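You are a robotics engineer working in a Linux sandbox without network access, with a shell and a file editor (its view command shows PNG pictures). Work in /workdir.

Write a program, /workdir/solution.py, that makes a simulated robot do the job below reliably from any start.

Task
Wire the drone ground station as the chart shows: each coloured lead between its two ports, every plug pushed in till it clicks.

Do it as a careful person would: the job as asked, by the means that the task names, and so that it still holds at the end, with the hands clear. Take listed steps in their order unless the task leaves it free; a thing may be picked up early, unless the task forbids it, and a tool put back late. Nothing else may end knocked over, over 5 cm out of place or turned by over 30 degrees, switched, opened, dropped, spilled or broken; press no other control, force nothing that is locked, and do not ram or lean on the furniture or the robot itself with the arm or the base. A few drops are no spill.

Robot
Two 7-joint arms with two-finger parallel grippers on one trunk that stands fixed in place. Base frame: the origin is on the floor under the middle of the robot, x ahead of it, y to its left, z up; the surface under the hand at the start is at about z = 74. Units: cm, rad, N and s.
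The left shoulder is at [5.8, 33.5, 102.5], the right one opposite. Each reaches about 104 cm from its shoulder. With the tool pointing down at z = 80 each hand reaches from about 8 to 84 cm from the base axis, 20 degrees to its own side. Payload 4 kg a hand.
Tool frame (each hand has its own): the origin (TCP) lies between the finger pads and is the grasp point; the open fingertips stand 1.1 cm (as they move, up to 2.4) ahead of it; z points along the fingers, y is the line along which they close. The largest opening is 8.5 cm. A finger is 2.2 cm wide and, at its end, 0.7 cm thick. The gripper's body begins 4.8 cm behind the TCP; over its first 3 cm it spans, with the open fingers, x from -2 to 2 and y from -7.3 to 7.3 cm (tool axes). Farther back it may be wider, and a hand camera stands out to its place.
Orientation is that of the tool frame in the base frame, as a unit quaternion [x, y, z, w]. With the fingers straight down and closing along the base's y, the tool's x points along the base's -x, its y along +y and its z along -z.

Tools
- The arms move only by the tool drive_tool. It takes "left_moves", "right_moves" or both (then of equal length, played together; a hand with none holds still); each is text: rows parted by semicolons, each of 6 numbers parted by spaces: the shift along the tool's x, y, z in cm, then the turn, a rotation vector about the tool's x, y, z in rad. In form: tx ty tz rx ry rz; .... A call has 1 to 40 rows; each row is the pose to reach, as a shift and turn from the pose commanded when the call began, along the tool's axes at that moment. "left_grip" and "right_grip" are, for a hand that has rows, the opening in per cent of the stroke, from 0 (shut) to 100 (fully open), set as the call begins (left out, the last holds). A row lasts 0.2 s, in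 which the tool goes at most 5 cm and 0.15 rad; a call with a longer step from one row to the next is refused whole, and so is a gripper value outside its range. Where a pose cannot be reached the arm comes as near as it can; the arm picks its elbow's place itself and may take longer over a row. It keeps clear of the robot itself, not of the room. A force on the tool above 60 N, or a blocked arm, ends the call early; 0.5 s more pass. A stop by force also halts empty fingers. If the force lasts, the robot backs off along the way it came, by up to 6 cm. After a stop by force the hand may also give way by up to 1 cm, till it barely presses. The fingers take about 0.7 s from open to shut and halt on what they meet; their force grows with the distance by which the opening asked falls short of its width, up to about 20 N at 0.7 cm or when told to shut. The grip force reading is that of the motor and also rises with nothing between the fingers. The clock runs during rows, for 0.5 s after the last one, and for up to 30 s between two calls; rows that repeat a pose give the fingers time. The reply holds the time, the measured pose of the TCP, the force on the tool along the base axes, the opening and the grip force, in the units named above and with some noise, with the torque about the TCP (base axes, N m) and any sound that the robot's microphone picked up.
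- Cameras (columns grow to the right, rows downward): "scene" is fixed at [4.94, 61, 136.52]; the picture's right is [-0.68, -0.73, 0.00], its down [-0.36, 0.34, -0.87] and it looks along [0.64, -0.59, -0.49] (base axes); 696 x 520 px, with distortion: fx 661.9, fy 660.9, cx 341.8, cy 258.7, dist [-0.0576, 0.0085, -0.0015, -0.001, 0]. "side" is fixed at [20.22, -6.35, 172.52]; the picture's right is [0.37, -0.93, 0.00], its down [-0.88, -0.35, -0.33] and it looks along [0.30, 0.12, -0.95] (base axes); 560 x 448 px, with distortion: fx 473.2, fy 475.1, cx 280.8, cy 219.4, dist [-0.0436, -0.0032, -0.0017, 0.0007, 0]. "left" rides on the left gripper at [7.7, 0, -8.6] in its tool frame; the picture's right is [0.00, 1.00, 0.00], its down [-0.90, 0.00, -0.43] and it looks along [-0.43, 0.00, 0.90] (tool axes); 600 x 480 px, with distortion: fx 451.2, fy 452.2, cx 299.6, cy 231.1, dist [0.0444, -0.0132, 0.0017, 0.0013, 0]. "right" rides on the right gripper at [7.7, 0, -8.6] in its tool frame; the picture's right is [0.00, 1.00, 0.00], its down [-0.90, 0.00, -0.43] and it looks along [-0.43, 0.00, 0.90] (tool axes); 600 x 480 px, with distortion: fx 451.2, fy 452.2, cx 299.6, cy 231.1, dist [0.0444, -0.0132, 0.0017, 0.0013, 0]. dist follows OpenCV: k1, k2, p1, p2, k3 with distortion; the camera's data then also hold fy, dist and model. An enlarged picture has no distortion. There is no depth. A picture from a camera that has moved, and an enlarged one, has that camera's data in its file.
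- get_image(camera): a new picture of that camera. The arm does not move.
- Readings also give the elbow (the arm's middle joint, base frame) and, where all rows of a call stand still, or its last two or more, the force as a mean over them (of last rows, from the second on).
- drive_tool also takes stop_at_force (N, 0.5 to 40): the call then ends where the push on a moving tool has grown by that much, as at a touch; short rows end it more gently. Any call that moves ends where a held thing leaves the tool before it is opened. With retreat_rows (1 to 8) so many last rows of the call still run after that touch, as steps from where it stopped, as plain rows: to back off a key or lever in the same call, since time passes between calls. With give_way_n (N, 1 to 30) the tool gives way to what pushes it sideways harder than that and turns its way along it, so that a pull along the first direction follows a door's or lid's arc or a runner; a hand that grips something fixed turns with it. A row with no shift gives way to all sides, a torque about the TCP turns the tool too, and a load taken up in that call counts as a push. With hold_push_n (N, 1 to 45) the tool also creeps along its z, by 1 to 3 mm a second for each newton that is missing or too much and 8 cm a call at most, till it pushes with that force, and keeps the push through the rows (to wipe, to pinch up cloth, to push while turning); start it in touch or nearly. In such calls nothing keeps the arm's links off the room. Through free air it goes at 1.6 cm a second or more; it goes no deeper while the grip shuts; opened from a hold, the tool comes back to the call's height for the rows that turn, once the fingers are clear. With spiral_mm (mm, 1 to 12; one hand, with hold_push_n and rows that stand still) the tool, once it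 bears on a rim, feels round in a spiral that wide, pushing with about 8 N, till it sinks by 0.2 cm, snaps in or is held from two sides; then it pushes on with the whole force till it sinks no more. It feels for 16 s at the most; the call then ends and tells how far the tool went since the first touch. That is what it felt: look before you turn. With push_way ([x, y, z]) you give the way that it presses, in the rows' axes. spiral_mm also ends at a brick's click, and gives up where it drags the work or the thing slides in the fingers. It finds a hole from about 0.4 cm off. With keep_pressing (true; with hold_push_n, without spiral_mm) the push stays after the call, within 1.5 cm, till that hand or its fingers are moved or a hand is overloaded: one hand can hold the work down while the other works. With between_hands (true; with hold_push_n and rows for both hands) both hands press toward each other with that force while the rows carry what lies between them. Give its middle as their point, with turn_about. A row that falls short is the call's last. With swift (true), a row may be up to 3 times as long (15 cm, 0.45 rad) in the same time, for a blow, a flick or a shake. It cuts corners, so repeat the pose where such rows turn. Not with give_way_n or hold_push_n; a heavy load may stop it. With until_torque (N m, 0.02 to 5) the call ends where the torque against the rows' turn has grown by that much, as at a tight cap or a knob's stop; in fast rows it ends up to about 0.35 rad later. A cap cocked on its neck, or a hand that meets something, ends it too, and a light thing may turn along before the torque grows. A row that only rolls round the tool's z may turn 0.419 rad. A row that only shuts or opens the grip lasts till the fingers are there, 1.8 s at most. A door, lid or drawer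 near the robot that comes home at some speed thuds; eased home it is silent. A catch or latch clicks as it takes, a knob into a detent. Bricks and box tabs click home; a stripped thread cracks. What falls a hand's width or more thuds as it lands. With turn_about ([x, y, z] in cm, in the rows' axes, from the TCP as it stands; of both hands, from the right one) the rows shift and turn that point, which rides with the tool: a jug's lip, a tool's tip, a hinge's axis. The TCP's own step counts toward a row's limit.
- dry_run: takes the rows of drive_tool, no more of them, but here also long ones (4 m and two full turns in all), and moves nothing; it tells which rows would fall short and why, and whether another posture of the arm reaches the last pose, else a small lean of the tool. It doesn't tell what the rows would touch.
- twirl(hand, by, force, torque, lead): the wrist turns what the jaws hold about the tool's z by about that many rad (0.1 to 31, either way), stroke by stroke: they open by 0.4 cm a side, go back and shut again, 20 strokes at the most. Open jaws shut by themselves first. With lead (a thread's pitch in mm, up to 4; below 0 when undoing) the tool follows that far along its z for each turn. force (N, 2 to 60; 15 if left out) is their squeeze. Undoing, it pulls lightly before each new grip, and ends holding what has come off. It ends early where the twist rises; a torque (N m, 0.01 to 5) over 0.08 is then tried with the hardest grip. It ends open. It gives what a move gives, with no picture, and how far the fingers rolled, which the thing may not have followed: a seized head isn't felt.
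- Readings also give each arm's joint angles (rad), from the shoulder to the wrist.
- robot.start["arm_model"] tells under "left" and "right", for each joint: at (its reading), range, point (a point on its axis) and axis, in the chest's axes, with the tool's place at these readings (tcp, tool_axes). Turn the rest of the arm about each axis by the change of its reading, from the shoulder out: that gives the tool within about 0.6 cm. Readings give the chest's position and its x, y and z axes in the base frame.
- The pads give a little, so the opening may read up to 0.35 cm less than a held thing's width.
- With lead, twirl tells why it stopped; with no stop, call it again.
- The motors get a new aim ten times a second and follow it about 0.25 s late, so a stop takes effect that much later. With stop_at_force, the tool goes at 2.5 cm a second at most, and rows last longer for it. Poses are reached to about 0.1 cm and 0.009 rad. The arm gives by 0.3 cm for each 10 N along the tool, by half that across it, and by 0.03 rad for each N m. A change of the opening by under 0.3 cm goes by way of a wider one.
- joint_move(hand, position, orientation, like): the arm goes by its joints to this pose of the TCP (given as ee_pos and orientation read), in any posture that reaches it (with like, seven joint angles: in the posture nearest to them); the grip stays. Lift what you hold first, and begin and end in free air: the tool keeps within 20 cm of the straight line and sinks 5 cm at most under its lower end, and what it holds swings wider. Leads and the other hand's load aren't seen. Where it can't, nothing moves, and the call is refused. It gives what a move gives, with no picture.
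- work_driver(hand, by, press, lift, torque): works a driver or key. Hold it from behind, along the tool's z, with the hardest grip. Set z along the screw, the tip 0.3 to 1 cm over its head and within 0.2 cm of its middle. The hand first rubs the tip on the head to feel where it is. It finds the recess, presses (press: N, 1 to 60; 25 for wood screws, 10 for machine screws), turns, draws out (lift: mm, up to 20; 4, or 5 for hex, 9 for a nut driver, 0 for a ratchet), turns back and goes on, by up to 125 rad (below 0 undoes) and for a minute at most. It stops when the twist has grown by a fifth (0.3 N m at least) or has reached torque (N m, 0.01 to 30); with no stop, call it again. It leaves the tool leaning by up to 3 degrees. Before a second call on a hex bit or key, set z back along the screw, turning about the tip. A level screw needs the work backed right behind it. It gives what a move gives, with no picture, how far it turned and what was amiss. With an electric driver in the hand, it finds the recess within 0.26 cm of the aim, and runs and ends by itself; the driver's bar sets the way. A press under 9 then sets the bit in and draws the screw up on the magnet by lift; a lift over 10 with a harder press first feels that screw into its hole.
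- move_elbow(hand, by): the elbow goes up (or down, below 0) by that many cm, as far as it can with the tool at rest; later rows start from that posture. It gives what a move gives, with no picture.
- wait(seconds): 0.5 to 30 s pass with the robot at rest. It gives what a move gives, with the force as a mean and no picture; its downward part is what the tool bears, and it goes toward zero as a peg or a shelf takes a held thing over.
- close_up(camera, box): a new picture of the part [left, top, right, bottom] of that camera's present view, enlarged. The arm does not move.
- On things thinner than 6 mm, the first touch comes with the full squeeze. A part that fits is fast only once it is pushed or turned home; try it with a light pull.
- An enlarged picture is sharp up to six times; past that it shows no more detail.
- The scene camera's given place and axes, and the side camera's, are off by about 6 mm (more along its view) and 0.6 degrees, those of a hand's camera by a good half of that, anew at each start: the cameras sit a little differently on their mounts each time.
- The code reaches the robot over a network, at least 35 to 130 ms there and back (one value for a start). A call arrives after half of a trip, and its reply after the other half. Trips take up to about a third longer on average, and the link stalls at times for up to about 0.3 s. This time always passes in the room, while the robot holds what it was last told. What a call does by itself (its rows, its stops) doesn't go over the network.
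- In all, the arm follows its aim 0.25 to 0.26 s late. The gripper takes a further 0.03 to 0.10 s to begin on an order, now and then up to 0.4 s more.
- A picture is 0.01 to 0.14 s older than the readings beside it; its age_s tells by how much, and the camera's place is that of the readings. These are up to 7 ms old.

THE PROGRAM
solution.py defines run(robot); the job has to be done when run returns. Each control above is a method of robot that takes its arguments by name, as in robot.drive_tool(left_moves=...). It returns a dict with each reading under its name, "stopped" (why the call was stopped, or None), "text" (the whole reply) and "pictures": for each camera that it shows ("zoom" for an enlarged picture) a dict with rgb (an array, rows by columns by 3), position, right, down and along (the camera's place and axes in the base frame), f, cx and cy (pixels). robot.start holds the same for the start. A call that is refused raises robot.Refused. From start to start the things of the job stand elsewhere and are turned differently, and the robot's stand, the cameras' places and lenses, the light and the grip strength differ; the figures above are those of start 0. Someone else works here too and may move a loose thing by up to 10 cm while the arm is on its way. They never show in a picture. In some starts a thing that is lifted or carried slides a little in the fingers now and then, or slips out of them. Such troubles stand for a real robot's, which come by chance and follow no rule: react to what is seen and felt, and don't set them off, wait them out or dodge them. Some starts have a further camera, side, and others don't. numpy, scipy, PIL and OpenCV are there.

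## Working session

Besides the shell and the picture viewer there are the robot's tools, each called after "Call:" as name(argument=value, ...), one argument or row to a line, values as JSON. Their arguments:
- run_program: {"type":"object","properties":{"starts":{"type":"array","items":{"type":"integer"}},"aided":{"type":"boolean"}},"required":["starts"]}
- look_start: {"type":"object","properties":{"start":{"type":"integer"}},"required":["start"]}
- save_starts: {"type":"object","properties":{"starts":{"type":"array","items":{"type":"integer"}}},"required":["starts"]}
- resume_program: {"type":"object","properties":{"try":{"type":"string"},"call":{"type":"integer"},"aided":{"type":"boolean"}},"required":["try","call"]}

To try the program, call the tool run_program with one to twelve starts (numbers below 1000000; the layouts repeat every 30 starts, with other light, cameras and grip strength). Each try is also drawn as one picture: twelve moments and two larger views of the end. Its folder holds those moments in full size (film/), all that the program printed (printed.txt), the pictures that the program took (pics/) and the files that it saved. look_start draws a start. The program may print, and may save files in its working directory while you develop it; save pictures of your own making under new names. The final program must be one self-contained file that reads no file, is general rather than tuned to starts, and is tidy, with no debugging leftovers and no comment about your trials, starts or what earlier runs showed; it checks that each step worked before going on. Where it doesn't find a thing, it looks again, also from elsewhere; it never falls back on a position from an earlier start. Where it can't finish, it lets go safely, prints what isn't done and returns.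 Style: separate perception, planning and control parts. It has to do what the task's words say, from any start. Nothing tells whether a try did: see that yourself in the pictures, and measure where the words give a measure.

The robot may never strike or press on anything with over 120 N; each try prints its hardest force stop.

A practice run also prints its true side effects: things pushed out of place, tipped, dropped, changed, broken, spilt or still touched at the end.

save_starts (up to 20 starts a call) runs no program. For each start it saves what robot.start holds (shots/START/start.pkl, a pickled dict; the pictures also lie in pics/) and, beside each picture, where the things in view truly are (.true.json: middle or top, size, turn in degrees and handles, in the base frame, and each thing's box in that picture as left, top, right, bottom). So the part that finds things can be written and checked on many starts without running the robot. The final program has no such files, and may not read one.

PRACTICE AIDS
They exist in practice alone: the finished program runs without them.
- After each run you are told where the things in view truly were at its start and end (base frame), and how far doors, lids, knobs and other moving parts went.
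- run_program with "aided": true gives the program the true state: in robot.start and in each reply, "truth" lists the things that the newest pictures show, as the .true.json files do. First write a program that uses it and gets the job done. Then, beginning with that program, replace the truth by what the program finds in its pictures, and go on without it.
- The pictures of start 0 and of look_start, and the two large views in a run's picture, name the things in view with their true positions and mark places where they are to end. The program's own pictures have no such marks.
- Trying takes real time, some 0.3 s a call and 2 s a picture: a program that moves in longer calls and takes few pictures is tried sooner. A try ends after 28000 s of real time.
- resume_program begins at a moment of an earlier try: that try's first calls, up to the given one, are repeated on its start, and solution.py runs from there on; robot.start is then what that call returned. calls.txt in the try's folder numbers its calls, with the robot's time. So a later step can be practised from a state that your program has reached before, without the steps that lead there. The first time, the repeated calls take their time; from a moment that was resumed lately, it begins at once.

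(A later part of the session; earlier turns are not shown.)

```bash
cd /workdir && cat src/c_plugs.py
```

```text
# ---------------------------------------------------------------- perception: leads and plugs

def fingertip(opening):
    """How far the fingertips stand ahead of the TCP at this opening."""
    return np.interp(opening, [0, 1.4, 2.1, 3.4, 6.0, 8.5], [2.4, 2.39, 2.36, 2.28, 1.9, 1.1])


def finger_blocks(opening):
    """The pads and the links of both fingers, as (low, high) corners in the tool frame."""
    tip, half = fingertip(opening), opening / 2
    right = [([-1.1, half, tip - 3.8], [1.1, half + 0.75, tip]),
             ([-0.8, half + 0.7, tip - 3.8], [0.8, half + 1.5, tip - 0.3]),
             ([-2.0, half + 0.3, -5.5], [2.0, half + 2.9, tip - 4.3])]
    return right + [([low[0], -high[1], low[2]], [high[0], -low[1], high[2]]) for low, high in right]


class Sight:
    """A hand camera's view, read for the leads: how much each pixel looks like each lead, and what is hidden."""

    def __init__(self, view, station, opening):
        self.view, self.station = view, station
        self.tool = view.given.carry(CAMERA.inverse())
        self.fingers = view.cover([self.tool.place + box_corners(*block) @ self.tool.axes.T
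                                   for block in finger_blocks(opening)])
        self.boxes = view.cover(station.box_solids())
        smooth = cv2.GaussianBlur(view.rgb.astype(np.float32), (0, 0), 0.6)
        floor = view.project(grid(station.to_base([-14, 0, 0]), station.left, station.inward, 28, 13, 0.4))
        seen = view.shows(floor) & (sample(self.fingers | self.boxes, floor) == 0)
        table = np.median(sample(smooth, floor)[seen] if seen.sum() > 50 else smooth.reshape(-1, 3), axis=0)
        relative = (smooth + 4) / (table + 4)
        red, green, blue = np.moveaxis(np.log(relative), -1, 0)
        light, warm = (red + green + blue) / 3, red - blue
        hue = (green - blue) / np.maximum(warm, 0.1)
        vivid = ramp(warm, 0.5, 0.9) * ramp(red, -1.3, -0.9)
        self.ink = {
            "red": vivid * ramp(hue, 0.42, 0.3),
            "yellow": vivid * ramp(hue, 0.6, 0.68),
            "white": ramp(light + 1.5 * warm, 0.25, 0.6) * ramp(light, -0.7, -0.4) * ramp(warm, 0.8, 0.55),
            "black": ramp(1.5 * np.minimum(warm, 0.2) - light, 0.4, 0.9) * (1 - vivid),
        }
        self.bare = np.maximum(ramp(warm, 0.18, 0.08) * ramp(light, -1.3, -1.0), vivid * ramp(np.abs(hue - 0.5), 0.1, 0.2))
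        self.off_table = self.beyond((np.abs(warm) < 0.1) & (np.abs(light + 0.2) < 0.5))
        self.tone = {"red": relative @ np.float32([1, -1, 0]), "yellow": relative @ np.float32([0.5, 0.5, -1]),
                     "white": 2.5 * np.minimum(warm, 0.6) + 0.4 * light, "black": relative @ np.float32([0, -0.5, -0.5])}

    def beyond(self, plain):
        """Mask of all that lies outside the table top, whose plain parts are given."""
        patches, _ = ndimage.label(ndimage.binary_opening(plain & ((self.fingers | self.boxes) == 0), np.ones((7, 7))))
        sizes = np.bincount(patches.ravel())
        points = np.argwhere((patches > 0) & (sizes[patches] > 0.01 * plain.size))[:, ::-1]
        mask = np.ones(plain.shape, np.uint8)
        return cv2.fillConvexPoly(mask, cv2.convexHull(points.astype(np.int32)), 0) if len(points) else mask

    def under_others(self, colour):
        """How much each pixel shows a bright lead of another colour, which may lie over this one."""
        return 0.8 * np.max([self.ink[other] for other in ("red", "yellow", "white") if other != colour], axis=0)


EDGES = [(axis, one, two) for axis in range(3) for one in (-1, 1) for two in (-1, 1)]


def outline(kind, eyes, count):
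    """The outline of a plug's body as seen from each of `eyes`, all in the plug's own frame.

    Returns points and outward normals (eyes, points, 3), and weights that are zero where a point
    is not on the outline or where the pin or the cable stands behind it.
    """
    core = kind.half - ROUNDING
    points, normals, weights = [], [], []
    for axis, one, two in EDGES:
        first, second = (axis + 1) % 3, (axis + 2) % 3
        along, outward = np.eye(3)[axis], one * np.eye(3)[first] + two * np.eye(3)[second]
        line = outward * core + np.linspace(-0.85, 0.85, count)[:, None] * core[axis] * along
        normal = np.cross(along, outward * core - eyes)
        normal *= np.sign(normal @ outward)[:, None] / (np.linalg.norm(normal, axis=1, keepdims=True) + 1e-9)
        shown = (one * eyes[:, first] > core[first]) != (two * eyes[:, second] > core[second])
        toward = eyes / np.linalg.norm(eyes, axis=1, keepdims=True)
        length = core[axis] * np.sqrt(np.maximum(1 - toward[:, axis] ** 2, 0))
        points.append(line + ROUNDING * normal[:, None])
        normals.append(np.repeat(normal[:, None], count, 1))
        weights.append(np.repeat((shown * length)[:, None], count, 1))
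    points, normals, weights = (np.concatenate(part, 1) for part in (points, normals, weights))
    rays = points + 0.15 * normals - eyes[:, None]
    rays /= np.linalg.norm(rays, axis=2, keepdims=True)
    stubs = [([-BODY_HALF - back, 0, 0], 0.48) for back in (0.3, 0.8, 1.3, 1.9)]
    stubs += [([BODY_HALF + share * kind.pin, side * max(kind.half[1] - 0.6, 0), 0], 0.3)
              for share in (0.4, 0.8) for side in (-1, 0, 1)]
    for middle, radius in stubs:
        offset = np.array(middle) - eyes
        weights = weights * ((offset ** 2).sum(1)[:, None] - np.einsum("epk,ek->ep", rays, offset) ** 2 > radius ** 2)
    return points, normals, weights


def plug_scores(sight, colour, places, axes, hidden):
    """For many poses, how well the picture shows a plug of this colour there: about 1 if it does."""
    view, ink = sight.view, sight.ink[colour]
    points, normals, weights = outline(LEADS[colour], np.einsum("ekj,ek->ej", axes, view.position - places), 5)

    def read(local):
        pixels = view.project(places[:, None] + np.broadcast_to(local, (len(places),) + local.shape[-2:]) @ axes.mT)
        return sample(ink, pixels), (1 - sample(hidden, pixels)) * view.shows(pixels)

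    def mean(values, seen, doubt):
        return (values * seen).sum(1) / (seen.sum(1) + doubt)

    (inner, inner_seen), (outer, outer_seen) = read(points - 0.2 * normals), read(points + 0.25 * normals)
    if colour != "black":
        outer_seen = np.maximum(outer_seen, 1 - outer)
    edge = mean(inner - outer, weights * inner_seen * outer_seen, 1.5)
    body = mean(*read(grid(np.zeros(3), *np.eye(3)[:2], 1.0, 0.4, 0.4).reshape(-1, 3)), 1.0)
    tail = np.array([[BODY_HALF + back, 0, 0] for back in (0.9, 1.3, 1.7, 2.1)])
    return 0.55 * edge + 0.3 * body + 0.15 * (mean(*read(-tail), 0.5) - mean(*read(tail + [0.6, 0, 0]), 0.5))


def fit_plug(sight, colour, guess, hidden):
    """The pose on the table, near `guess`, whose outline lies on the picture's edges."""
    view, values = sight.view, np.zeros(3)
    scale = view.focal[0] / np.linalg.norm(guess.place - view.position)

    def pose_at(trial):
        return guess.carry(Pose(np.array([trial[0], trial[1], 0.0]), turned(0.5 * trial[2])))

    for reach in (0.45, 0.25, 0.12):
        pose = pose_at(values)
        points, normals, weights = (part[0] for part in outline(
            LEADS[colour], ((view.position - pose.place) @ pose.axes)[None], 10))
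        points, normals, weights = points[weights > 0], normals[weights > 0], weights[weights > 0]
        pixels = view.project(pose.place + points @ pose.axes.T)
        ways = view.project(pose.place + (points + 0.1 * normals) @ pose.axes.T) - pixels
        ways /= np.linalg.norm(ways, axis=1, keepdims=True)
        offsets = np.arange(-np.ceil(reach * scale) - 4, np.ceil(reach * scale) + 4.1, 0.5)
        probes = pixels[:, None] + offsets[:, None] * ways[:, None]
        tone, ink = sample(sight.tone[colour], probes), sample(sight.ink[colour], probes)
        seen = (1 - sample(hidden, probes)) * view.shows(probes)
        drop = (tone[:, 3:-7] + tone[:, 4:-6] - tone[:, 6:-4] - tone[:, 7:-3]) / 2
        gate = ink[:, :-10] * seen[:, :-10] * (seen[:, 10:] if colour == "black" else 1.05 - ink[:, 10:])
        best = np.argmax(drop * gate, axis=1)
        rows = np.arange(len(best))
        near = np.abs(np.arange(drop.shape[1]) - best[:, None]) <= 4
        heft = np.maximum(drop - 0.5 * drop[rows, best][:, None], 0) * near + 1e-9
        found = pixels + ways * ((heft * offsets[5:-5]).sum(1) / heft.sum(1))[:, None]
        trust = np.sqrt(weights * ramp((drop * gate)[rows, best], 0.04, 0.15)) / 2.0

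        def residuals(trial):
            moved = pose_at(trial)
            misses = ((view.project(moved.place + points @ moved.axes.T) - found) * ways).sum(1)
            return np.r_[trust * misses / (1 + (misses / (0.3 * reach * scale + 0.5)) ** 2) ** 0.25 / 0.3, trial]

        values = least_squares(residuals, values, max_nfev=12).x
    return pose_at(values)


@dataclass
class Plug:
    colour: str
    pose: Pose
    score: float
    sight: Sight = None
    cable: np.ndarray = None

    @property
    def heading(self):
        return np.arctan2(self.pose.axes[1, 0], self.pose.axes[0, 0])


def seated_pose(station, port, gap=0.0):
    """Pose of a plug whose body stands `gap` before the front of its port."""
    return Pose(station.ports[port] - (BODY_HALF + gap) * station.inward, station.axes)


def body_corners(colour, pose, margin=0.0):
    half = LEADS[colour].half + margin
    return pose.place + box_corners(-half - [0.8, 0, 0], half) @ pose.axes.T


SLIDING = np.array([0.2, 0.5, 0.3])


def trace_cable(sight, colour, pose, hidden):
    """The first centimetres of the cable behind a plug, and how clearly a thin line of its colour shows there."""
    spot = pose.place - BOOT_END * pose.axes[:, 0] - 0.3 * UP
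    heading = np.arctan2(-pose.axes[1, 0], -pose.axes[0, 0])
    points, lines, shown = [], [], []
    for _ in range(10):
        bends = np.linspace(-0.6, 0.6, 13)
        ahead = np.c_[np.cos(heading + bends), np.sin(heading + bends), 0 * bends][:, None]
        ray = spot + np.array([0.4, 0.8, 1.2, 1.6])[:, None] * ahead
        pixels = [sight.view.project(ray + side * np.cross(UP, ahead)) for side in (0, -0.7, 0.7)]
        middle, one, other = (sample(sight.ink[colour], part) for part in pixels)
        seen = (1 - sample(hidden, pixels[0])) * sight.view.shows(pixels[0])
        line = (np.maximum(middle - np.maximum(one, other), 0) * seen).mean(axis=1)
        best = np.argmax(line - 0.5 * bends ** 2)
        spot, heading = ray[best, 1], heading + bends[best]
        points.append(spot)
        lines.append(line[best])
        shown.append(seen[best].mean())
    return np.array(points), sum(lines[:7]) / (sum(shown[:7]) + 0.5)


def judge_plug(sight, colour, pose, hidden):
    """The plug that fits near this pose, scored by its outline, by its cable and by the bare table round it."""
    for _ in range(2):
        pose = fit_plug(sight, colour, pose, hidden)
    cable, clear = trace_cable(sight, colour, pose, hidden)
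    ring = sight.view.project(pose.place + np.array([turned(yaw) @ [2.4, 0, -0.5] for yaw in np.arange(0, 6.2, 0.2)]))[None]
    shown = sight.view.shows(ring) & (sample(sight.fingers | sight.boxes, ring) == 0)
    on_table = (np.sum(sample(sight.bare, ring) * shown) + 1) / (shown.sum() + 1)
    before_boxes = sight.station.to_own(pose.place)[0] < -0.4
    score = plug_scores(sight, colour, pose.place[None], pose.axes[None], hidden)[0]
    return Plug(colour, pose, score * ramp(clear, 0.05, 0.5) * ramp(on_table, 0.3, 0.6) * before_boxes, sight, cable)


def lying_plug_near(sight, colour, spot, reach, yaws, hidden):
    """The plug that best fits the picture within `reach` of a spot on the table, at one of these headings."""
    spots = grid(spot, *np.eye(3)[:2], reach, reach, 0.3).reshape(-1, 3)
    turns = np.array([turned(yaw) for yaw in yaws])
    places, axes = np.repeat(spots, len(turns), 0), np.tile(turns, (len(spots), 1, 1))
    scores = plug_scores(sight, colour, places, axes, hidden)
    best = np.argmax(scores)
    other_way = np.argmax(scores - 9 * (axes[:, :, 0] @ axes[best, :, 0] > 0))
    plugs = [judge_plug(sight, colour, Pose(places[index], axes[index]), hidden) for index in {best, other_way}]
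    return max(plugs, key=lambda plug: plug.score)


def unseen_mask(sight, seated):
    """Pixels in which no loose plug can show. `seated` maps ports to the colours of the plugs in them."""
    plugged = [body_corners(colour, seated_pose(sight.station, port), 0.15) for port, colour in seated.items()]
    return (sight.fingers | sight.boxes | sight.off_table | sight.view.cover(plugged)).astype(np.float32)


def find_loose_plugs(sight, colour, seated):
    """The plugs of one colour that lie on the table, the clearest first."""
    station, unseen = sight.station, unseen_mask(sight, seated)
    hidden = np.maximum(unseen, sight.under_others(colour))
    floor = grid(station.to_base([-17, 0, LEADS[colour].half[2]]), station.left, station.inward, 40, 21, 0.1)
    pixels = sight.view.project(floor)
    ink = sample(sight.ink[colour] * (1 - unseen), pixels)
    shown = np.maximum(1 - 0.7 * cv2.GaussianBlur(sample(hidden, pixels), (0, 0), 5.5), 0.6)
    mass, wide = cv2.GaussianBlur(ink, (0, 0), 5.5) / shown, cv2.GaussianBlur(ink, (0, 0), 20)
    tops = np.argwhere((mass == ndimage.maximum_filter(mass, 15)) & (mass > 0.45) & (mass - wide > 0.22))
    plugs = []
    for row, column in sorted(tops, key=lambda top: (wide - mass)[tuple(top)])[:8]:
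        if all(np.linalg.norm(floor[row, column] - plug.pose.place) > 1.5 for plug in plugs):
            found = lying_plug_near(sight, colour, floor[row, column], 0.9, np.arange(24) * np.pi / 12, hidden)
            if found.score > 0.45 and all(found.pose.apart(plug.pose)[0] > 1.2 for plug in plugs):
                plugs.append(found)
    return sorted(plugs, key=lambda plug: -plug.score)


def find_plug_again(sight, plug, seated):
    """The same plug in a new view, or None if it no longer lies where it lay."""
    hidden = np.maximum(unseen_mask(sight, seated), sight.under_others(plug.colour))
    found = lying_plug_near(sight, plug.colour, plug.pose.place, 1.2, plug.heading + np.linspace(-0.3, 0.3, 5), hidden)
    return found if found.score > 0.45 else None


def seated_gap(sight, colour, port):
    """How far the plug in a port stands out from its seat, or None if no plug of this colour shows there."""
    hidden = np.maximum(sight.fingers, sight.under_others(colour))
    if colour == "black":
        hidden = np.maximum(hidden, sight.boxes)
    gaps = np.arange(-0.3, 1.6, 0.05)
    places = np.array([seated_pose(sight.station, port, gap).place for gap in gaps])
    scores = plug_scores(sight, colour, places, np.tile(sight.station.axes, (len(gaps), 1, 1)), hidden)
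    DBG.append((port, round(float(scores.max()), 2), round(float(gaps[np.argmax(scores)]), 2)))
    return gaps[np.argmax(scores)] if scores.max() > 0.4 else None


def find_held_plug(sight, colour, usual):
    """The plug between the fingers, with its pose in the tool frame; `usual` is where it was last known to be.

    The pads leave it free only to slide and to pitch, which the camera sees as three steps along its
    picture's middle: the end of the boot, and the rear and the front of the body. Places in that
    plane are complex numbers here, along the plug plus i times upward.
    """
    half, frame = LEADS[colour].half, sight.tool.carry(usual)
    eye = (sight.view.position - frame.place) @ frame.axes @ [1, 0, 1j]
    core = (box_corners(ROUNDING - half, half - ROUNDING) @ [1, 0, 1j])[[0, 1, 4, 5]]
    offsets = np.arange(-4.5, 3.5, 0.02)

    def steps_at(along, up, pitch):
        """How far from the usual middle, across the line of sight, the three steps show."""
        def across(points):
            placed = (along + 1j * up)[..., None] + points * np.exp(-1j * pitch)[..., None]
            return abs(eye) * np.angle(1 - placed / eye)
        body, boot = across(core), across(np.array([-0.15j, 0.15j]) - BOOT_END)
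        return np.array([boot.min(axis=-1), body.min(axis=-1) - ROUNDING, body.max(axis=-1) + ROUNDING])

    def evidence(inner, outer, farther, sign):
        """How sharply the plug's colour ends at each offset, in a strip on both sides of its middle."""
        line = eye * (1 - (1 + farther / abs(eye)) * np.exp(1j * offsets / abs(eye)))
        sides = np.outer([-1, 1], np.linspace(inner, outer, 4)).ravel()
        points = np.stack(np.broadcast_arrays(line.real[:, None], sides, line.imag[:, None]), -1)
        tone = sample(sight.tone[colour], sight.view.project(frame.place + points @ frame.axes.T)).mean(axis=1)
        return np.maximum(-sign * ndimage.gaussian_filter1d(tone, 2.5, order=1) * 8, 0)

    drops = [evidence(0.25, 0.3, -1.5, -1), evidence(0.44, half[1] - 0.13, -0.4, -1), evidence(0.0, half[1] - 0.25, 0.4, 1)]
    trials = np.array(np.meshgrid(np.arange(-0.8, 0.81, 0.1), np.arange(-1.4, 1.0, 0.04), np.arange(-1.1, 0.6, 0.04))).reshape(3, -1)
    clear = np.array([np.interp(step, offsets, drop / (drop + 0.2)) for step, drop in zip(steps_at(*trials), drops)])
    best = np.argmax([0.6, 1.0, 1.0] @ clear - 0.12 * np.linalg.norm(trials.T / SLIDING, axis=1))
    hefts = [np.maximum(drop - 0.5 * np.interp(step, offsets, drop), 0) * (np.abs(offsets - step) < 0.12) + 1e-9
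             for step, drop in zip(steps_at(*trials[:, best]), drops)]
    seen = np.array([heft @ offsets / heft.sum() for heft in hefts])
    trust = ramp(clear[:, best], 0.1, 0.4) / [0.05, 0.03, 0.03]
    along, up, pitch = least_squares(
        lambda values: np.r_[trust * (steps_at(*values) - seen), values / SLIDING], trials[:, best]).x
    return Plug(colour, usual.carry(Pose(np.array([along, 0, up]), turned(0, pitch))), clear[1:, best].min())
```

```bash
cd /workdir && cat src/b_station.py src/b_wiring.py; cat dev/rec.py dev/hooks.py dev/build.sh dev/lib.py dev/reg.py dev/show.py dev/held.py; ls runs
```

```text
# ---------------------------------------------------------------- perception: boxes and ports

BOX_HUES = {"teal": (160, 197), "orange": (12, 36), "purple": (248, 290)}


def box_colour_masks(rgb):
    hsv = cv2.cvtColor(cv2.GaussianBlur(rgb, (0, 0), 1.0).astype(np.float32) / 255, cv2.COLOR_RGB2HSV)
    vivid = (hsv[..., 1] > 0.42) & (hsv[..., 2] > 0.1)
    return {name: vivid & (hsv[..., 0] > low) & (hsv[..., 0] < high) for name, (low, high) in BOX_HUES.items()}


def find_station(view):
    """Rough place of the row, from the colours of the three low boxes; None if they don't show."""
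    masks = box_colour_masks(view.rgb)
    models, seeds = [], []
    for _, colour, along, width, height, depth in BOXES[:3]:
        spread = along + np.linspace(-0.46, 0.46, 7) * width
        inside = [[x, y, z] for y in spread
                  for x, z in ((0, 0.5), (0, 1.6), (0.4, height), (0.5 * depth, height), (depth - 0.4, height))]
        outside = [[x, y, z] for y in spread for x, z in ((-0.5, 0), (-1.5, 0), (depth + 0.8, height))]
        models.append((masks[colour], np.array(inside), np.array(outside)))
        count, _, stats, middles = cv2.connectedComponentsWithStats(masks[colour].astype(np.uint8))
        for blob in 1 + np.argsort(-stats[1:count, cv2.CC_STAT_AREA])[:3]:
            spot = view.on_plane(middles[blob], (ROUGH_TABLE_Z + 0.8 * height) * UP)
            seeds.append(spot[:2] - [0.3 * depth, along])

    def scores(places, yaw):
        total = 0.0
        for mask, inside, outside in models:
            for points, sign in ((inside, 1.0), (outside, -0.6)):
                pixels = view.project(places[:, None] + points @ turned(yaw).T)
                total = total + sign * sample(mask.astype(np.float32), pixels).mean(axis=1) / len(models)
        return total

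    def best_near(place, yaw, reach, swing):
        places = grid(np.r_[place[:2], ROUGH_TABLE_Z], *np.eye(3)[:2], reach, reach, reach / 8).reshape(-1, 3)
        yaws = yaw + np.linspace(-swing, swing, 9)
        table = np.array([scores(places, angle) for angle in yaws])
        row, column = np.unravel_index(np.argmax(table), table.shape)
        return table[row, column], places[column], yaws[row]

    if not seeds:
        return None
    _, place, yaw = max((best_near(seed, 0.0, 6.0, 0.4) for seed in seeds), key=lambda found: found[0])
    score, place, yaw = best_near(place, yaw, 1.2, 0.08)
    return Station(place, yaw) if score > 0.6 else None


PORT_STEP = 0.04


def port_template(kind):
    """The bright rim of a socket, and the dark bezel round it, as seen square on."""
    across, down = np.moveaxis(grid(np.zeros(3), *np.eye(3)[:2], 1.6, 1.2, PORT_STEP)[..., :2], -1, 0)
    if kind == "screen":
        off_rim = np.maximum(np.abs(across) - 0.8, np.abs(down) - 0.325)
    else:
        off_rim = np.hypot(across, down) - (0.375 if kind == "dc" else 0.275)
    rim = np.exp(-0.5 * (off_rim / 0.07) ** 2)
    surround = (np.abs(across) > 1.4) | (np.abs(down) > 1.0)
    return rim.astype(np.float32), surround.astype(np.float32)


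def peak(surface):
    """Height and (column, row) of the top of a surface, to a fraction of a cell."""
    row, column = np.unravel_index(np.argmax(surface[1:-1, 1:-1]), np.array(surface.shape) - 2)
    patch = surface[row:row + 3, column:column + 3]
    shift = [np.clip(0.5 * (a - c) / min(a - 2 * b + c, -1e-9), -1, 1) for a, b, c in (patch[1], patch[:, 1])]
    return patch[1, 1], np.array([column + 1, row + 1]) + shift


def find_port(view, station, index, reach):
    """Pixel of the middle of an empty port within `reach` of where it is expected, or None."""
    points = grid(station.ports[index], -station.left, -UP, 1.6 + reach, 1.2 + reach, PORT_STEP)
    pixels = view.project(points)
    patch = sample(view.rgb.astype(np.float32), pixels)
    rim, surround = port_template(PORTS[index][1])
    tone = np.sqrt(patch.max(axis=2))
    _, rough = peak(cv2.matchTemplate(tone, rim + 0.7 * surround, cv2.TM_CCOEFF_NORMED))
    trim = (14, 14) if PORTS[index][1] == "screen" else (14, 24)
    match = cv2.matchTemplate(patch.mean(axis=2), rim[trim[0]:-trim[0], trim[1]:-trim[1]], cv2.TM_CCOEFF_NORMED)
    corner = np.round(rough).astype(int) + [trim[1] - 5, trim[0] - 5]
    score, fine = peak(match[corner[1]:corner[1] + 11, corner[0]:corner[0] + 11])
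    column, row = corner + fine - [trim[1], trim[0]] + np.array(rim.shape[::-1]) // 2
    spot = points[0, 0] - column * PORT_STEP * station.left - row * PORT_STEP * UP
    outline = spot + np.array([[a * station.left + b * UP] for a in (-1, 1) for b in (-0.6, 0.6)])
    if score < 0.6 or not view.shows(view.project(outline), 2).all():
        return None
    return view.project(spot)


def fit_station(sightings, station):
    """Ports' places and the hand cameras' mounts that best explain (side, picture, port, pixel) sightings.

    Returns the station, the mounts and the typical miss in pixels.
    """
    nominal = np.array([[0.0, along, PORT_HEIGHT] for _, _, along in PORTS])
    groups = {}
    for side, picture, index, pixel in sightings:
        groups.setdefault(id(picture), (side, picture, [], []))
        groups[id(picture)][2].append(index)
        groups[id(picture)][3].append(pixel)

    def unpack(values):
        ports = values[:3] + (nominal + values[16:].reshape(-1, 3)) @ turned(values[3]).T
        return ports, {"left": values[4:10], "right": values[10:16]}

    def misses(values):
        ports, mounts = unpack(values)
        return np.concatenate([(View(picture, mounts[side]).project(ports[indices]) - pixels).ravel()
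                               for side, picture, indices, pixels in groups.values()])

    def residuals(values):
        usual = np.r_[np.tile([0.4] * 3 + [0.007] * 3, 2), np.full(nominal.size, 0.1)]
        return np.r_[misses(values) / 0.25, values[4:] / usual]

    start = np.r_[station.origin, station.yaw, np.zeros(12 + nominal.size)]
    values = least_squares(residuals, start, x_scale="jac").x
    values = least_squares(residuals, values, x_scale="jac", loss="soft_l1", f_scale=2.0).x
    ports, mounts = unpack(values)
    return Station(values[:3], values[3], ports), mounts, float(np.median(np.abs(misses(values))))



# ---------------------------------------------------------------- perception: the chart

CHART_MIDDLE, CHART_TILT = [19.0, 2.0, 14.0], 0.35


def wire_colour(red, green, blue):
    """The lead that a line on the chart stands for, from its colour as a share of the paper's."""
    if blue > 0.7:
        return "white"
    if red - blue < 0.25:
        return "black"
    return "yellow" if green > 0.55 * red else "red"


def read_chart(view, station):
    """The lead's colour for each port, from the lines that leave the chart's panels; None if that isn't clear."""
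    upward = station.axes @ [np.sin(CHART_TILT), 0, np.cos(CHART_TILT)]
    pixels = view.project(grid(station.to_base(CHART_MIDDLE), -station.left, -upward, 40, 18, 0.1))
    chart = sample(view.rgb, pixels)
    boxes = sample(view.cover(station.box_solids()), pixels) > 0
    masks, panels = box_colour_masks(chart), []
    for _, colour, *_ in BOXES[:3]:
        blobs, _ = ndimage.label(ndimage.binary_opening(masks[colour], np.ones((3, 3))))
        sizes = np.bincount(np.where(np.isin(blobs, blobs[boxes]), 0, blobs).ravel(), minlength=2)[1:]
        if sizes.max() < 500:
            return None
        panels.append(np.argwhere(blobs == 1 + np.argmax(sizes))[:, ::-1])
    middles = np.array([cv2.minAreaRect(panel.astype(np.float32))[0] for panel in panels])
    pitch = np.linalg.norm(middles[2] - middles[0]) / 2
    if pitch < 40 or np.any(np.diff(middles[:, 0]) < 0.7 * pitch):
        return None
    down = (middles[2] - middles[0])[::-1] * [-1, 1] / (2 * pitch)
    feet = [middle + (((panel - middle) @ down).max() + 0.08 * pitch) * down for panel, middle in zip(panels, middles)]
    line = np.mean(feet, axis=0) + np.arange(-1.48, 2.9, 0.005)[:, None] * (feet[2] - feet[0]) / 2
    colours = sample(chart.astype(np.float32), line + np.arange(-2, 3)[:, None, None] * down).mean(axis=0)
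    colours /= ndimage.percentile_filter(colours, 70, size=(120, 1)) + 1e-3
    runs, count = ndimage.label(ndimage.binary_closing(colours.min(axis=1) < 0.85, np.ones(24)))
    wiring = [wire_colour(*colours[int(np.flatnonzero(runs == k + 1).mean())]) for k in range(count)][:len(PORTS)]
    if any(wiring.count(colour) != 2 for colour in LEADS):
        return None
    return wiring if all(LEADS[colour].socket == port[1] for colour, port in zip(wiring, PORTS)) else None

import pickle as _pk, time as _t, os as _os
class Rec:
    """dev only: logs calls, keeps replies with pictures"""
    def __init__(s,robot):
        s._r=robot; s.start=robot.start; s.Refused=robot.Refused; s.n=0; s.t0=_t.time(); s.log=[]; s.f=open('trace.txt','w'); s.tag=''; s.last=robot.start
    def __getattr__(s,name):
        fn=getattr(s._r,name)
        def call(**kw):
            s.n+=1
            try: r=fn(**kw)
            except s.Refused as e:
                print(s.n,name,'REFUSED',e,file=s.f,flush=True); raise
            side='left' if any(k.startswith('left') for k in kw) or kw.get('camera')=='left' or kw.get('hand')=='left' else 'right'
            extra=[l[:170] for l in r['text'].split('\n') if not l.startswith(('left_','right_','chest','clock','left joints','right joints','taken'))]
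            opt={k:(np.round(v,2).tolist() if not isinstance(v,str) else v) for k,v in kw.items() if not k.endswith('_moves')}
            if side+'_ee_pos' in r:
                print(s.n,f"[{_t.time()-s.t0:.0f}]",r['clock'],name[:5],side[0],opt,r[side+'_ee_pos'],'F',r[side+'_force'],'w',r[side+'_width'],'j',np.round(r[side+'_joint angles'],1).tolist(),extra,file=s.f,flush=True)
                s.last=r
            else: print(s.n,name,side[0],extra,file=s.f,flush=True)
            if r.get('pictures'):
                q={k:v for k,v in r.items() if k not in('pictures','text')}
                q['pictures']={c:{**{k:v for k,v in p.items() if k!='rgb'},'png':cv2.imencode('.png',p['rgb'][...,::-1])[1].tobytes()} for c,p in r['pictures'].items()}
                import inspect
                q['n']=s.n; q['by']=[f.function for f in inspect.stack()[1:5]]
                with open('log.pkl','ab') as f: _pk.dump(q,f)
            return r
        return call


DBG=[]; _R=[]
def dev_robot(robot):
    _R.append(Rec(robot)); return _R[0]
def log(*a):
    r=_R[0]
    with open('log.txt','a') as f: print(f"#{r.n} t={r.last.get('clock',0):.0f}",*a,file=f)
def dump(job):
    st=job.station
    _pk.dump((st.origin,st.yaw,st.ports,{s:a.mount for s,a in job.arms.items()}),open('calib.pkl','wb'))
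def describe_plug(job,p):
    o=job.station.to_own(p.pose.place)
    return f"{p.colour[0]} {o[0]:.1f},{o[1]:.1f},{np.degrees(p.heading):.0f} s{p.score:.2f}"
def describe(job,g):
    return f"{describe_plug(job,g.plug)} ->{g.port} {g.side} {g.style} {'direct' if g.direct else 'ASIDE'} cost {g.cost:.2f} clutter {clutter(g.plug,*g.style):.2f}"
cd /workdir; cat src/a_geom.py src/b_station.py src/b_wiring.py src/c_plugs.py src/d_plan.py src/e_control.py src/f_job.py dev/rec.py dev/hooks.py > solution.py; python3 -m pyflakes solution.py 2>/dev/null; python3 -c "import solution"
import sys,time,pickle,json,os,glob,re
sys.path.insert(0,'/workdir/dev')
from logs import read_log
from mont import montage
for _f in sorted(glob.glob('/workdir/src/[a-e]*.py')): exec(compile(open(_f).read(),_f,'exec'))
def load_run(run):
    """list of records with .sight etc."""
    run=sorted(glob.glob(f"/workdir/runs/{run}*"))[0]
    o,y,p,m=pickle.load(open(run+'/calib.pkl','rb')); st=Station(o,y,p)
    W={}; w={'l':8.5,'r':8.5}
    for l in open(run+'/trace.txt'):
        g=re.match(r'(\d+) \[\d+\] \S+ \w+ (\w) .* w (\S+) j',l)
        if g: w[g[2]]=float(g[3])
        W[int(l.split()[0])]=dict(w)
    L=read_log(run)
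    for q in L:
        side=q['cam'] if q['cam']!='zoom' else min(('left','right'),key=lambda s:np.linalg.norm([x for x in L if x['cam']==s and x['n']<q['n']][-1]['pic']['position']-q['pic']['position']))
        q['side']=side
        if side in m: q['view']=View(q['pic'],m[side]); q['w']=W[q['n']][side[0]]
    return st,{q['n']:q for q in L}
def truth_plugs(q):
    out=[]
    for t in q.get('truth',[]):
        if t['name'].endswith(' plug'):
            c=t['name'].split()[0]; A=turned(np.radians(t['yaw']+90),np.radians(90-t['tilt']))
            out.append((c,Pose(np.array(t['centre'])-A[:,0]*(0.25 if c=='yellow' else 0),A)))
    return out
def inkpic(s):
    im=np.full(s.view.rgb.shape,(150,110,70),np.float32)
    for k,c in (('black',(0,0,0)),('white',(255,255,255)),('red',(0,0,255)),('yellow',(0,255,255))):
        m=s.ink[k][...,None]; im=im*(1-m)+m*np.array(c)
    im=im.astype(np.uint8)
    for m,c in ((s.fingers,(0,255,0)),(s.boxes,(255,0,255))): cv2.drawContours(im,cv2.findContours(m,cv2.RETR_LIST,cv2.CHAIN_APPROX_NONE)[0],-1,c,1)
    return im
# regression of loose-plug finding on logged pictures
exec(open('dev/lib.py').read())
DBG=[]
from multiprocessing import Pool
def one(run):
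    st,L=load_run(run); out=[]; errs=[]; last=None
    for n,q in L.items():
        if 'truth' not in q or 'view' not in q: continue
        by=q['by']; T=truth_plugs(q)
        if not ('survey' in by or 'choose_and_hover' in by): continue
        s=Sight(q['view'],st,q['w'])
        seated={k:c for c,p in T for k in range(8) if np.linalg.norm(seated_pose(st,k).place-p.place)<0.6}
        T=[(c,p) for c,p in T if st.to_own(p.place)[2]<3]
        sig=str([p.place.round(0).tolist() for c,p in T])+str(q['view'].position.round(-1))
        if sig in [x for x in errs if isinstance(x,str)]: continue
        errs.append(sig)
        def cmp(kind,c,f,tp):
            d=tp.inverse().carry(f.pose); a=np.degrees(wrap(f.heading-np.arctan2(tp.axes[1,0],tp.axes[0,0])))
            flat=abs(st.to_own(tp.place)[2]-LEADS[c].half[2])<0.16 and abs(tp.axes[2,0])<0.06
            errs.append((kind,c,d.place[0],d.place[1],a,f.score,flat))
            if abs(d.place[0])>0.45 or abs(d.place[1])>0.35 or abs(a)>10: out.append(f'{run}:{n} {kind} OFF {c} {d.place[:2].round(2)} {a:.0f} s{f.score:.2f} z{st.to_own(tp.place)[2]:.1f} pitch{np.degrees(-tp.axes[2,0]):.0f}')
        if 'survey' in by:
            for c in LEADS:
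                F=find_loose_plugs(s,c,seated); TP=[p for cc,p in T if cc==c]
                for f in F:
                    tp=min(TP,key=lambda p:np.linalg.norm(p.place-f.pose.place),default=None)
                    if tp is None or np.linalg.norm(tp.place-f.pose.place)>2: out.append(f'{run}:{n} FALSE {c} {f.score:.2f} {st.to_own(f.pose.place).round()}')
                    else: cmp('survey',c,f,tp)
                for tp in TP:
                    px=s.view.project(tp.place)
                    if not any(np.linalg.norm(tp.place-f.pose.place)<2 for f in F) and s.view.shows(px,15) and not s.fingers[int(px[1]),int(px[0])]: out.append(f'{run}:{n} MISS {c} {st.to_own(tp.place).round(1)} pitch{np.degrees(-tp.axes[2,0]):.0f}')
        elif T:
            aim=s.tool.place+11.4*s.tool.axes[:,2]
            c,tp=min(T,key=lambda x:np.linalg.norm(x[1].place-aim))
            if np.linalg.norm(tp.place-aim)>2.5: continue
            g=Pose(np.r_[tp.place[:2]+[0.3,-0.2],st.table_z+LEADS[c].half[2]],turned(np.arctan2(tp.axes[1,0],tp.axes[0,0])+0.05))
            f=find_plug_again(s,Plug(c,g,1),seated)
            if f is None: out.append(f'{run}:{n} LOST {c}')
            else: cmp('hover',c,f,tp)
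    return out,[e for e in errs if not isinstance(e,str)]
if __name__=='__main__':
    runs=[os.path.basename(r) for a in sys.argv[1:] for r in sorted(glob.glob(f'runs/{a}*'))]
    R=Pool(2).map(one,runs); out=sum((r[0] for r in R),[]); errs=sum((r[1] for r in R),[])
    print('\n'.join(out[:int(os.environ.get('N',45))])); print({k:sum(k in o for o in out) for k in ('FALSE','MISS','OFF','LOST')})
    for kind in ('survey','hover'):
        for c in LEADS:
            E=np.array([e[2:6] for e in errs if e[:2]==(kind,c) and e[6]])
            if len(E): print(kind,c,len(E),'mean',np.median(E,0).round(2),'p90',np.percentile(np.abs(E[:,:3]),90,axis=0).round(2),'s10',np.percentile(E[:,3],10).round(2))
exec(open('dev/lib.py').read())
# usage: show.py mode cols scale run:n,n ...   mode: r(gb) i(nk) w(arm)
ims=[];lab=[]
for a in sys.argv[4:]:
    run,ns=a.split(':'); st,L=load_run(run)
    for n in map(int,ns.split(',')):
        n=min(L,key=lambda k:(abs(k-n),k)); q=L[n]; s=Sight(q['view'],st,q['w'])
        for m in sys.argv[1]:
            if m=='r': im=q['view'].rgb[...,::-1].copy()
            if m=='i': im=inkpic(s)
            if m=='w':
                lg=np.log(cv2.GaussianBlur(q['view'].rgb.astype(np.float32),(0,0),0.6)+4); w=lg[...,0]-lg[...,2]; w-=np.median(w)
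                im=cv2.applyColorMap(np.clip(w*300+80,0,255).astype(np.uint8),cv2.COLORMAP_TURBO)
            ims.append(im); lab.append(n)
montage(ims,int(sys.argv[2]),'dev/m.png',float(sys.argv[3]),lab)
exec(open('dev/lib.py').read())
ims=[];lab=[]
for a in sys.argv[1:]:
    run,ns=a.split(':'); st,L=load_run(run)
    for n in map(int,ns.split(',')):
        q=L[n]; s=Sight(q['view'],st,q['w']); T=truth_plugs(q)
        im=q['view'].rgb[...,::-1].copy()[170:400,215:395]
        ims.append(cv2.resize(im,None,fx=1.4,fy=1.4,interpolation=cv2.INTER_CUBIC)); lab.append(n)
        if T:
            c,tp=min(T,key=lambda x:np.linalg.norm(x[1].place-s.tool.place))
            u=s.tool.inverse().carry(tp); print(n,c,u.place.round(2),np.degrees(np.arctan2(u.axes[2,0],-u.axes[0,0])).round())
montage(ims,6,'dev/m.png',1.0,lab)
003_start0
004_start0
005_start0
005_start10
005_start3
006_start3
007_start0
008_start0
009_start0
010_start0
010_start10
010_start3
```

View /workdir/start0/pics/000_side.png

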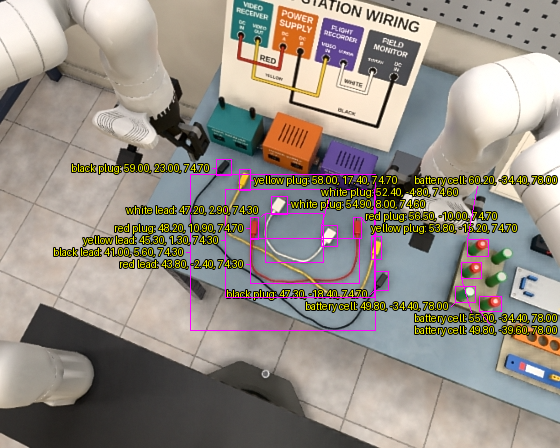

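```bash
cd /workdir && cat runs/010_start0/log.txt | cut -c1-260; grep -h "spiral" runs/010_start3/trace.txt | cut -c1-600 | head -4; grep -h "pop" runs/010_start*/trace.txt | cut -c1-400; grep -h "heard" runs/010_start*/trace.txt | grep -o "heard[^']*" | sort | uniq -c
```

```text
#20 t=28 calibration [18, 16] 0.07 [63.97  3.05 74.  ] [0, 0, 1, 1, 2, 2, 2, 2, 2, 2, 3, 3, 3, 3, 3, 3, 4, 4, 4, 4, 4, 4, 4, 5, 5, 5, 5, 5, 5, 6, 6, 6, 7, 7]
#24 t=32 survey r -15.8,7.8,16 s0.91 | r -7.5,-13.1,20 s0.91 | b -5.0,19.9,-17 s0.90 | b -16.6,-21.5,-14 s0.75 | y -6.2,14.4,-1 s0.92 | y -10.4,-18.4,2 s0.91 | w -11.5,-7.9,-11 s0.92 | w -8.9,4.9,-11 s0.91
#25 t=32 hover y -10.4,-18.4,2 s0.91 ->4 right (0.2, -0.15, 1.2) direct cost 0.23 clutter 0.04
#28 t=39 take y -10.4,-18.3,1 s0.91 ->4 right (0.2, -0.15, 1.2) direct cost 0.17 clutter 0.00
#32 t=47 picked -0.07 1.42
#34 t=49 held 0.82 [-0.05  0.    0.06] [0.   0.02 0.  ]
#37 t=55 push False True 0.14 [-1.   0.1 -1. ]
#38 t=56 pull [ 5.5  0.4 -0.7]
#43 t=62 survey r -7.5,-13.1,19 s0.92 | r -15.9,7.9,15 s0.91 | b -5.0,19.9,-17 s0.89 | b -16.7,-21.4,-14 s0.80 | y -6.1,14.4,-2 s0.92 | w -8.9,4.9,-11 s0.91 | w -11.5,-7.9,-12 s0.91
#45 t=62 hover b -16.7,-21.4,-14 s0.80 ->7 right (0.45, -0.15, 1.2) direct cost 0.73 clutter 0.03
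#48 t=68 take b -16.7,-21.5,-16 s0.91 ->7 right (0.45, -0.15, 1.2) direct cost 0.48 clutter 0.00
#52 t=76 picked -0.12 1.4
#54 t=78 held 0.21 [ 0.01  0.   -0.04] [0.   0.05 0.  ]
#56 t=80 held 0.78 [-0.01  0.    0.  ] [0.   0.03 0.  ]
#59 t=86 push False True 0.07 [-1.9  0.1  0.2]
#60 t=88 pull [ 6.   1.4 -1.6]
#65 t=94 survey r -15.8,7.8,21 s0.91 | r -7.2,-13.3,33 s0.91 | b -5.2,19.6,8 s0.91 | y -6.2,14.4,-2 s0.91 | w -9.0,4.9,-11 s0.91 | w -11.5,-7.9,-11 s0.90
#67 t=94 hover r -15.8,7.8,21 s0.91 ->0 left (0.45, -0.15, 1.2) direct cost 0.88 clutter 0.01
#71 t=104 take r -15.8,7.8,20 s0.89 ->0 left (0.2, -0.15, 1.2) direct cost 0.30 clutter 0.08
#75 t=113 picked -0.12 1.41
#77 t=115 held 0.76 [-0.09  0.    0.03] [0.   0.03 0.  ]
#80 t=121 push False True 0.08 [-2.4  1.1 -1.3]
#81 t=122 pull [ 7.6  0.7 -4.7]
#86 t=128 survey r -10.1,-11.1,-76 s0.89 | b -5.2,19.6,8 s0.90 | y -6.1,14.4,-3 s0.92 | w -8.7,4.9,-9 s0.87 | w -31.3,-26.1,-92 s0.86
#87 t=128 hover w -8.7,4.9,-9 s0.87 ->5 left (0.2, -0.15, 1.2) direct cost 0.70 clutter 0.10
#92 t=134 hover w -31.3,-26.1,-92 s0.86 ->6 right (0.45, -0.15, 1.2) direct cost 0.98 clutter 0.00
#97 t=147 survey r -10.2,-11.1,-76 s0.90 | b -5.2,19.6,8 s0.91 | y -6.1,14.4,-3 s0.91 | w -8.8,4.8,-10 s0.88 | w -11.5,-8.0,-11 s0.79
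#98 t=147 hover r -10.2,-11.1,-76 s0.90 ->2 right (0.2, -0.15, 1.2) direct cost 0.54 clutter 0.00
#101 t=153 take r -10.3,-11.1,-73 s0.91 ->2 right (0.2, 0.15, 1.2) direct cost 1.13 clutter 0.18
#105 t=161 picked 0.07 1.4
#107 t=165 held 0.71 [-0.02  0.    0.28] [0.  0.3 0. ]
#108 t=165 lay down [-14.3  10.    2.7]
#114 t=174 survey r -13.7,10.1,6 s0.91 | b -5.2,19.6,8 s0.91 | y -6.1,14.4,-3 s0.92 | w -8.9,4.9,-12 s0.91 | w -11.5,-8.0,-11 s0.88
#115 t=174 hover r -13.7,10.1,6 s0.91 ->2 right (0.45, -0.15, 1.2) direct cost 0.65 clutter 0.01
#118 t=180 take r -13.7,10.1,7 s0.91 ->2 right (0.45, -0.15, 1.2) direct cost 0.66 clutter 0.00
#122 t=188 picked 0.15 1.38
#124 t=189 held 0.73 [-0.02  0.    0.01] [0.   0.04 0.  ]
#127 t=195 push False True 0.02 [-0.1  0.6 -0.7]
#128 t=197 pull [ 5.6  2.4 -3. ]
#133 t=203 survey b -5.2,19.6,8 s0.91 | y -6.2,14.4,-3 s0.92 | w -9.0,4.9,-12 s0.91 | w -11.5,-8.0,-11 s0.88
#134 t=203 hover w -11.5,-8.0,-11 s0.88 ->6 right (0.45, -0.15, 1.2) direct cost 1.58 clutter 1.03
#137 t=208 take w -10.8,-8.1,-13 s0.75 ->6 right (0.45, -0.55, 1.2) direct cost 2.17 clutter 1.08
#141 t=216 picked 0.09 2.13
#143 t=218 held 0.35 [0.02 0.   0.02] [0.   0.28 0.  ]
#145 t=220 held 0.36 [0.01 0.   0.01] [0.  0.3 0. ]
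#148 t=226 push False True -0.75 [0.1 0.  0.3]
#149 t=228 pull [ 7.4  1.1 -2.6]
#154 t=234 survey b -31.5,0.2,91 s0.69 | y -11.6,1.1,60 s0.89 | w -11.6,-3.5,49 s0.87
#172 t=234 hover b -31.5,0.2,91 s0.69 ->3 left (0.2, -0.15, 1.2) ASIDE cost 4.91 clutter 0.04
#177 t=249 survey b -5.1,19.6,9 s0.90 | y -11.4,1.1,60 s0.91 | w -11.4,-3.5,48 s0.89
#178 t=249 hover b -5.1,19.6,9 s0.90 ->3 left (0.2, -0.15, 1.2) direct cost 0.20 clutter 0.00
#181 t=254 take b -5.2,19.6,9 s0.91 ->3 left (0.2, -0.15, 1.2) direct cost 0.19 clutter 0.01
#185 t=261 picked 0.14 1.39
#187 t=264 held 0.75 [-0.02  0.   -0.14] [ 0.   -0.07  0.  ]
#190 t=269 push False True 0.06 [-1.2  0.3 -0.5]
#191 t=271 pull [ 6.7 -2.8 -3.3]
#196 t=276 survey y -11.5,1.1,59 s0.92 | w -11.5,-3.5,49 s0.87
#197 t=276 hover y -11.5,1.1,59 s0.92 ->1 left (0.2, -0.15, 1.2) direct cost 0.19 clutter 0.00
#200 t=282 take y -11.5,1.1,59 s0.91 ->1 left (0.2, -0.15, 1.2) direct cost 0.23 clutter 0.01
#204 t=289 picked -0.07 1.4
#206 t=292 held 0.79 [-0.07  0.   -0.01] [0.   0.01 0.  ]
#209 t=298 push False True 0.13 [-1.9  2.1  1. ]
#210 t=299 pull [ 7.2  1.3 -5.4]
#215 t=305 survey w -11.4,-3.3,47 s0.90
#216 t=305 hover w -11.4,-3.3,47 s0.90 ->5 left (0.2, -0.15, 1.2) direct cost 0.21 clutter 0.00
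#219 t=310 take w -11.5,-3.3,46 s0.88 ->5 left (0.2, -0.15, 1.2) direct cost 0.23 clutter 0.00
#223 t=317 picked -0.06 2.13
#225 t=320 held 0.79 [-0.01  0.   -0.03] [ 0.   -0.01  0.  ]
#228 t=325 push False True 0.14 [-1.9  0.2  2.2]
#229 t=326 pull [ 4.9 -1.  -0.4]
#236 t=334 check [(0, 0.92, -0.05), (1, 0.92, -0.0), (2, 0.91, -0.15), (3, 0.85, 0.25), (4, 0.92, 0.15), (5, 0.73, 0.2), (6, 0.0, -0.3), (7, 0.0, -0.3), (6, 0.58, 0.15), (7, 0.75, 0.15)]
49 [94] 71.2 drive r {'hold_push_n': 18, 'spiral_mm': 5, 'push_way': [-0.98, 0.0, 0.21]} [46.94, 9.23, 79.6] F [-1.8, -0.4, 0.4] w 1.41 j [0.4, 1.1, -0.9, 1.4, 1.1, 1.1, 1.6] ['the right tool went since the first touch: [0.65, 0.03, 0.12]', 'heard: snap', 'stopped in row 3 (right hand): it sank and bears again, or is held from two sides; the commanded pose is now the measured one']
333 [693] 466.7 drive r {'hold_push_n': 18, 'spiral_mm': 5, 'push_way': [-0.98, 0.0, 0.22]} [46.98, 22.65, 79.67] F [-0.1, 0.2, 0.4] w 1.39 j [0.9, 1.1, -0.3, 0.8, 0.5, 1.2, 1.9] ['the right tool went since the first touch: [0.75, 0.06, 0.1]', 'heard: snap', 'stopped in row 3 (right hand): it sank and bears again, or is held from two sides; the commanded pose is now the measured one']
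341 [716] 477.6 drive r {'hold_push_n': 18, 'spiral_mm': 5, 'push_way': [-0.98, 0.0, 0.22]} [46.99, 22.68, 79.64] F [-0.9, -0.5, -0.9] w 1.39 j [0.9, 1.1, -0.3, 0.8, 0.5, 1.2, 1.9] ['the right tool went since the first touch: [0.73, 0.06, 0.11]', 'heard: snap', 'stopped in row 3 (right hand): it sank and bears again, or is held from two sides; the commanded pose is now the measured one']
339 [798] 530.2 drive r {} [51.16, 2.09, 80.56] F [0.8, 0.8, -1.0] w 1.36 j [0.3, 1.0, -1.0, 1.7, 1.5, 1.1, 1.2] ['heard: pop']
336 [699] 470.2 drive r {} [44.48, 22.67, 79.57] F [0.4, -0.3, 0.2] w 1.39 j [0.9, 1.1, -0.3, 1.0, 0.5, 1.1, 1.8] ['heard: pop']
      2 heard: pop
     20 heard: snap
```

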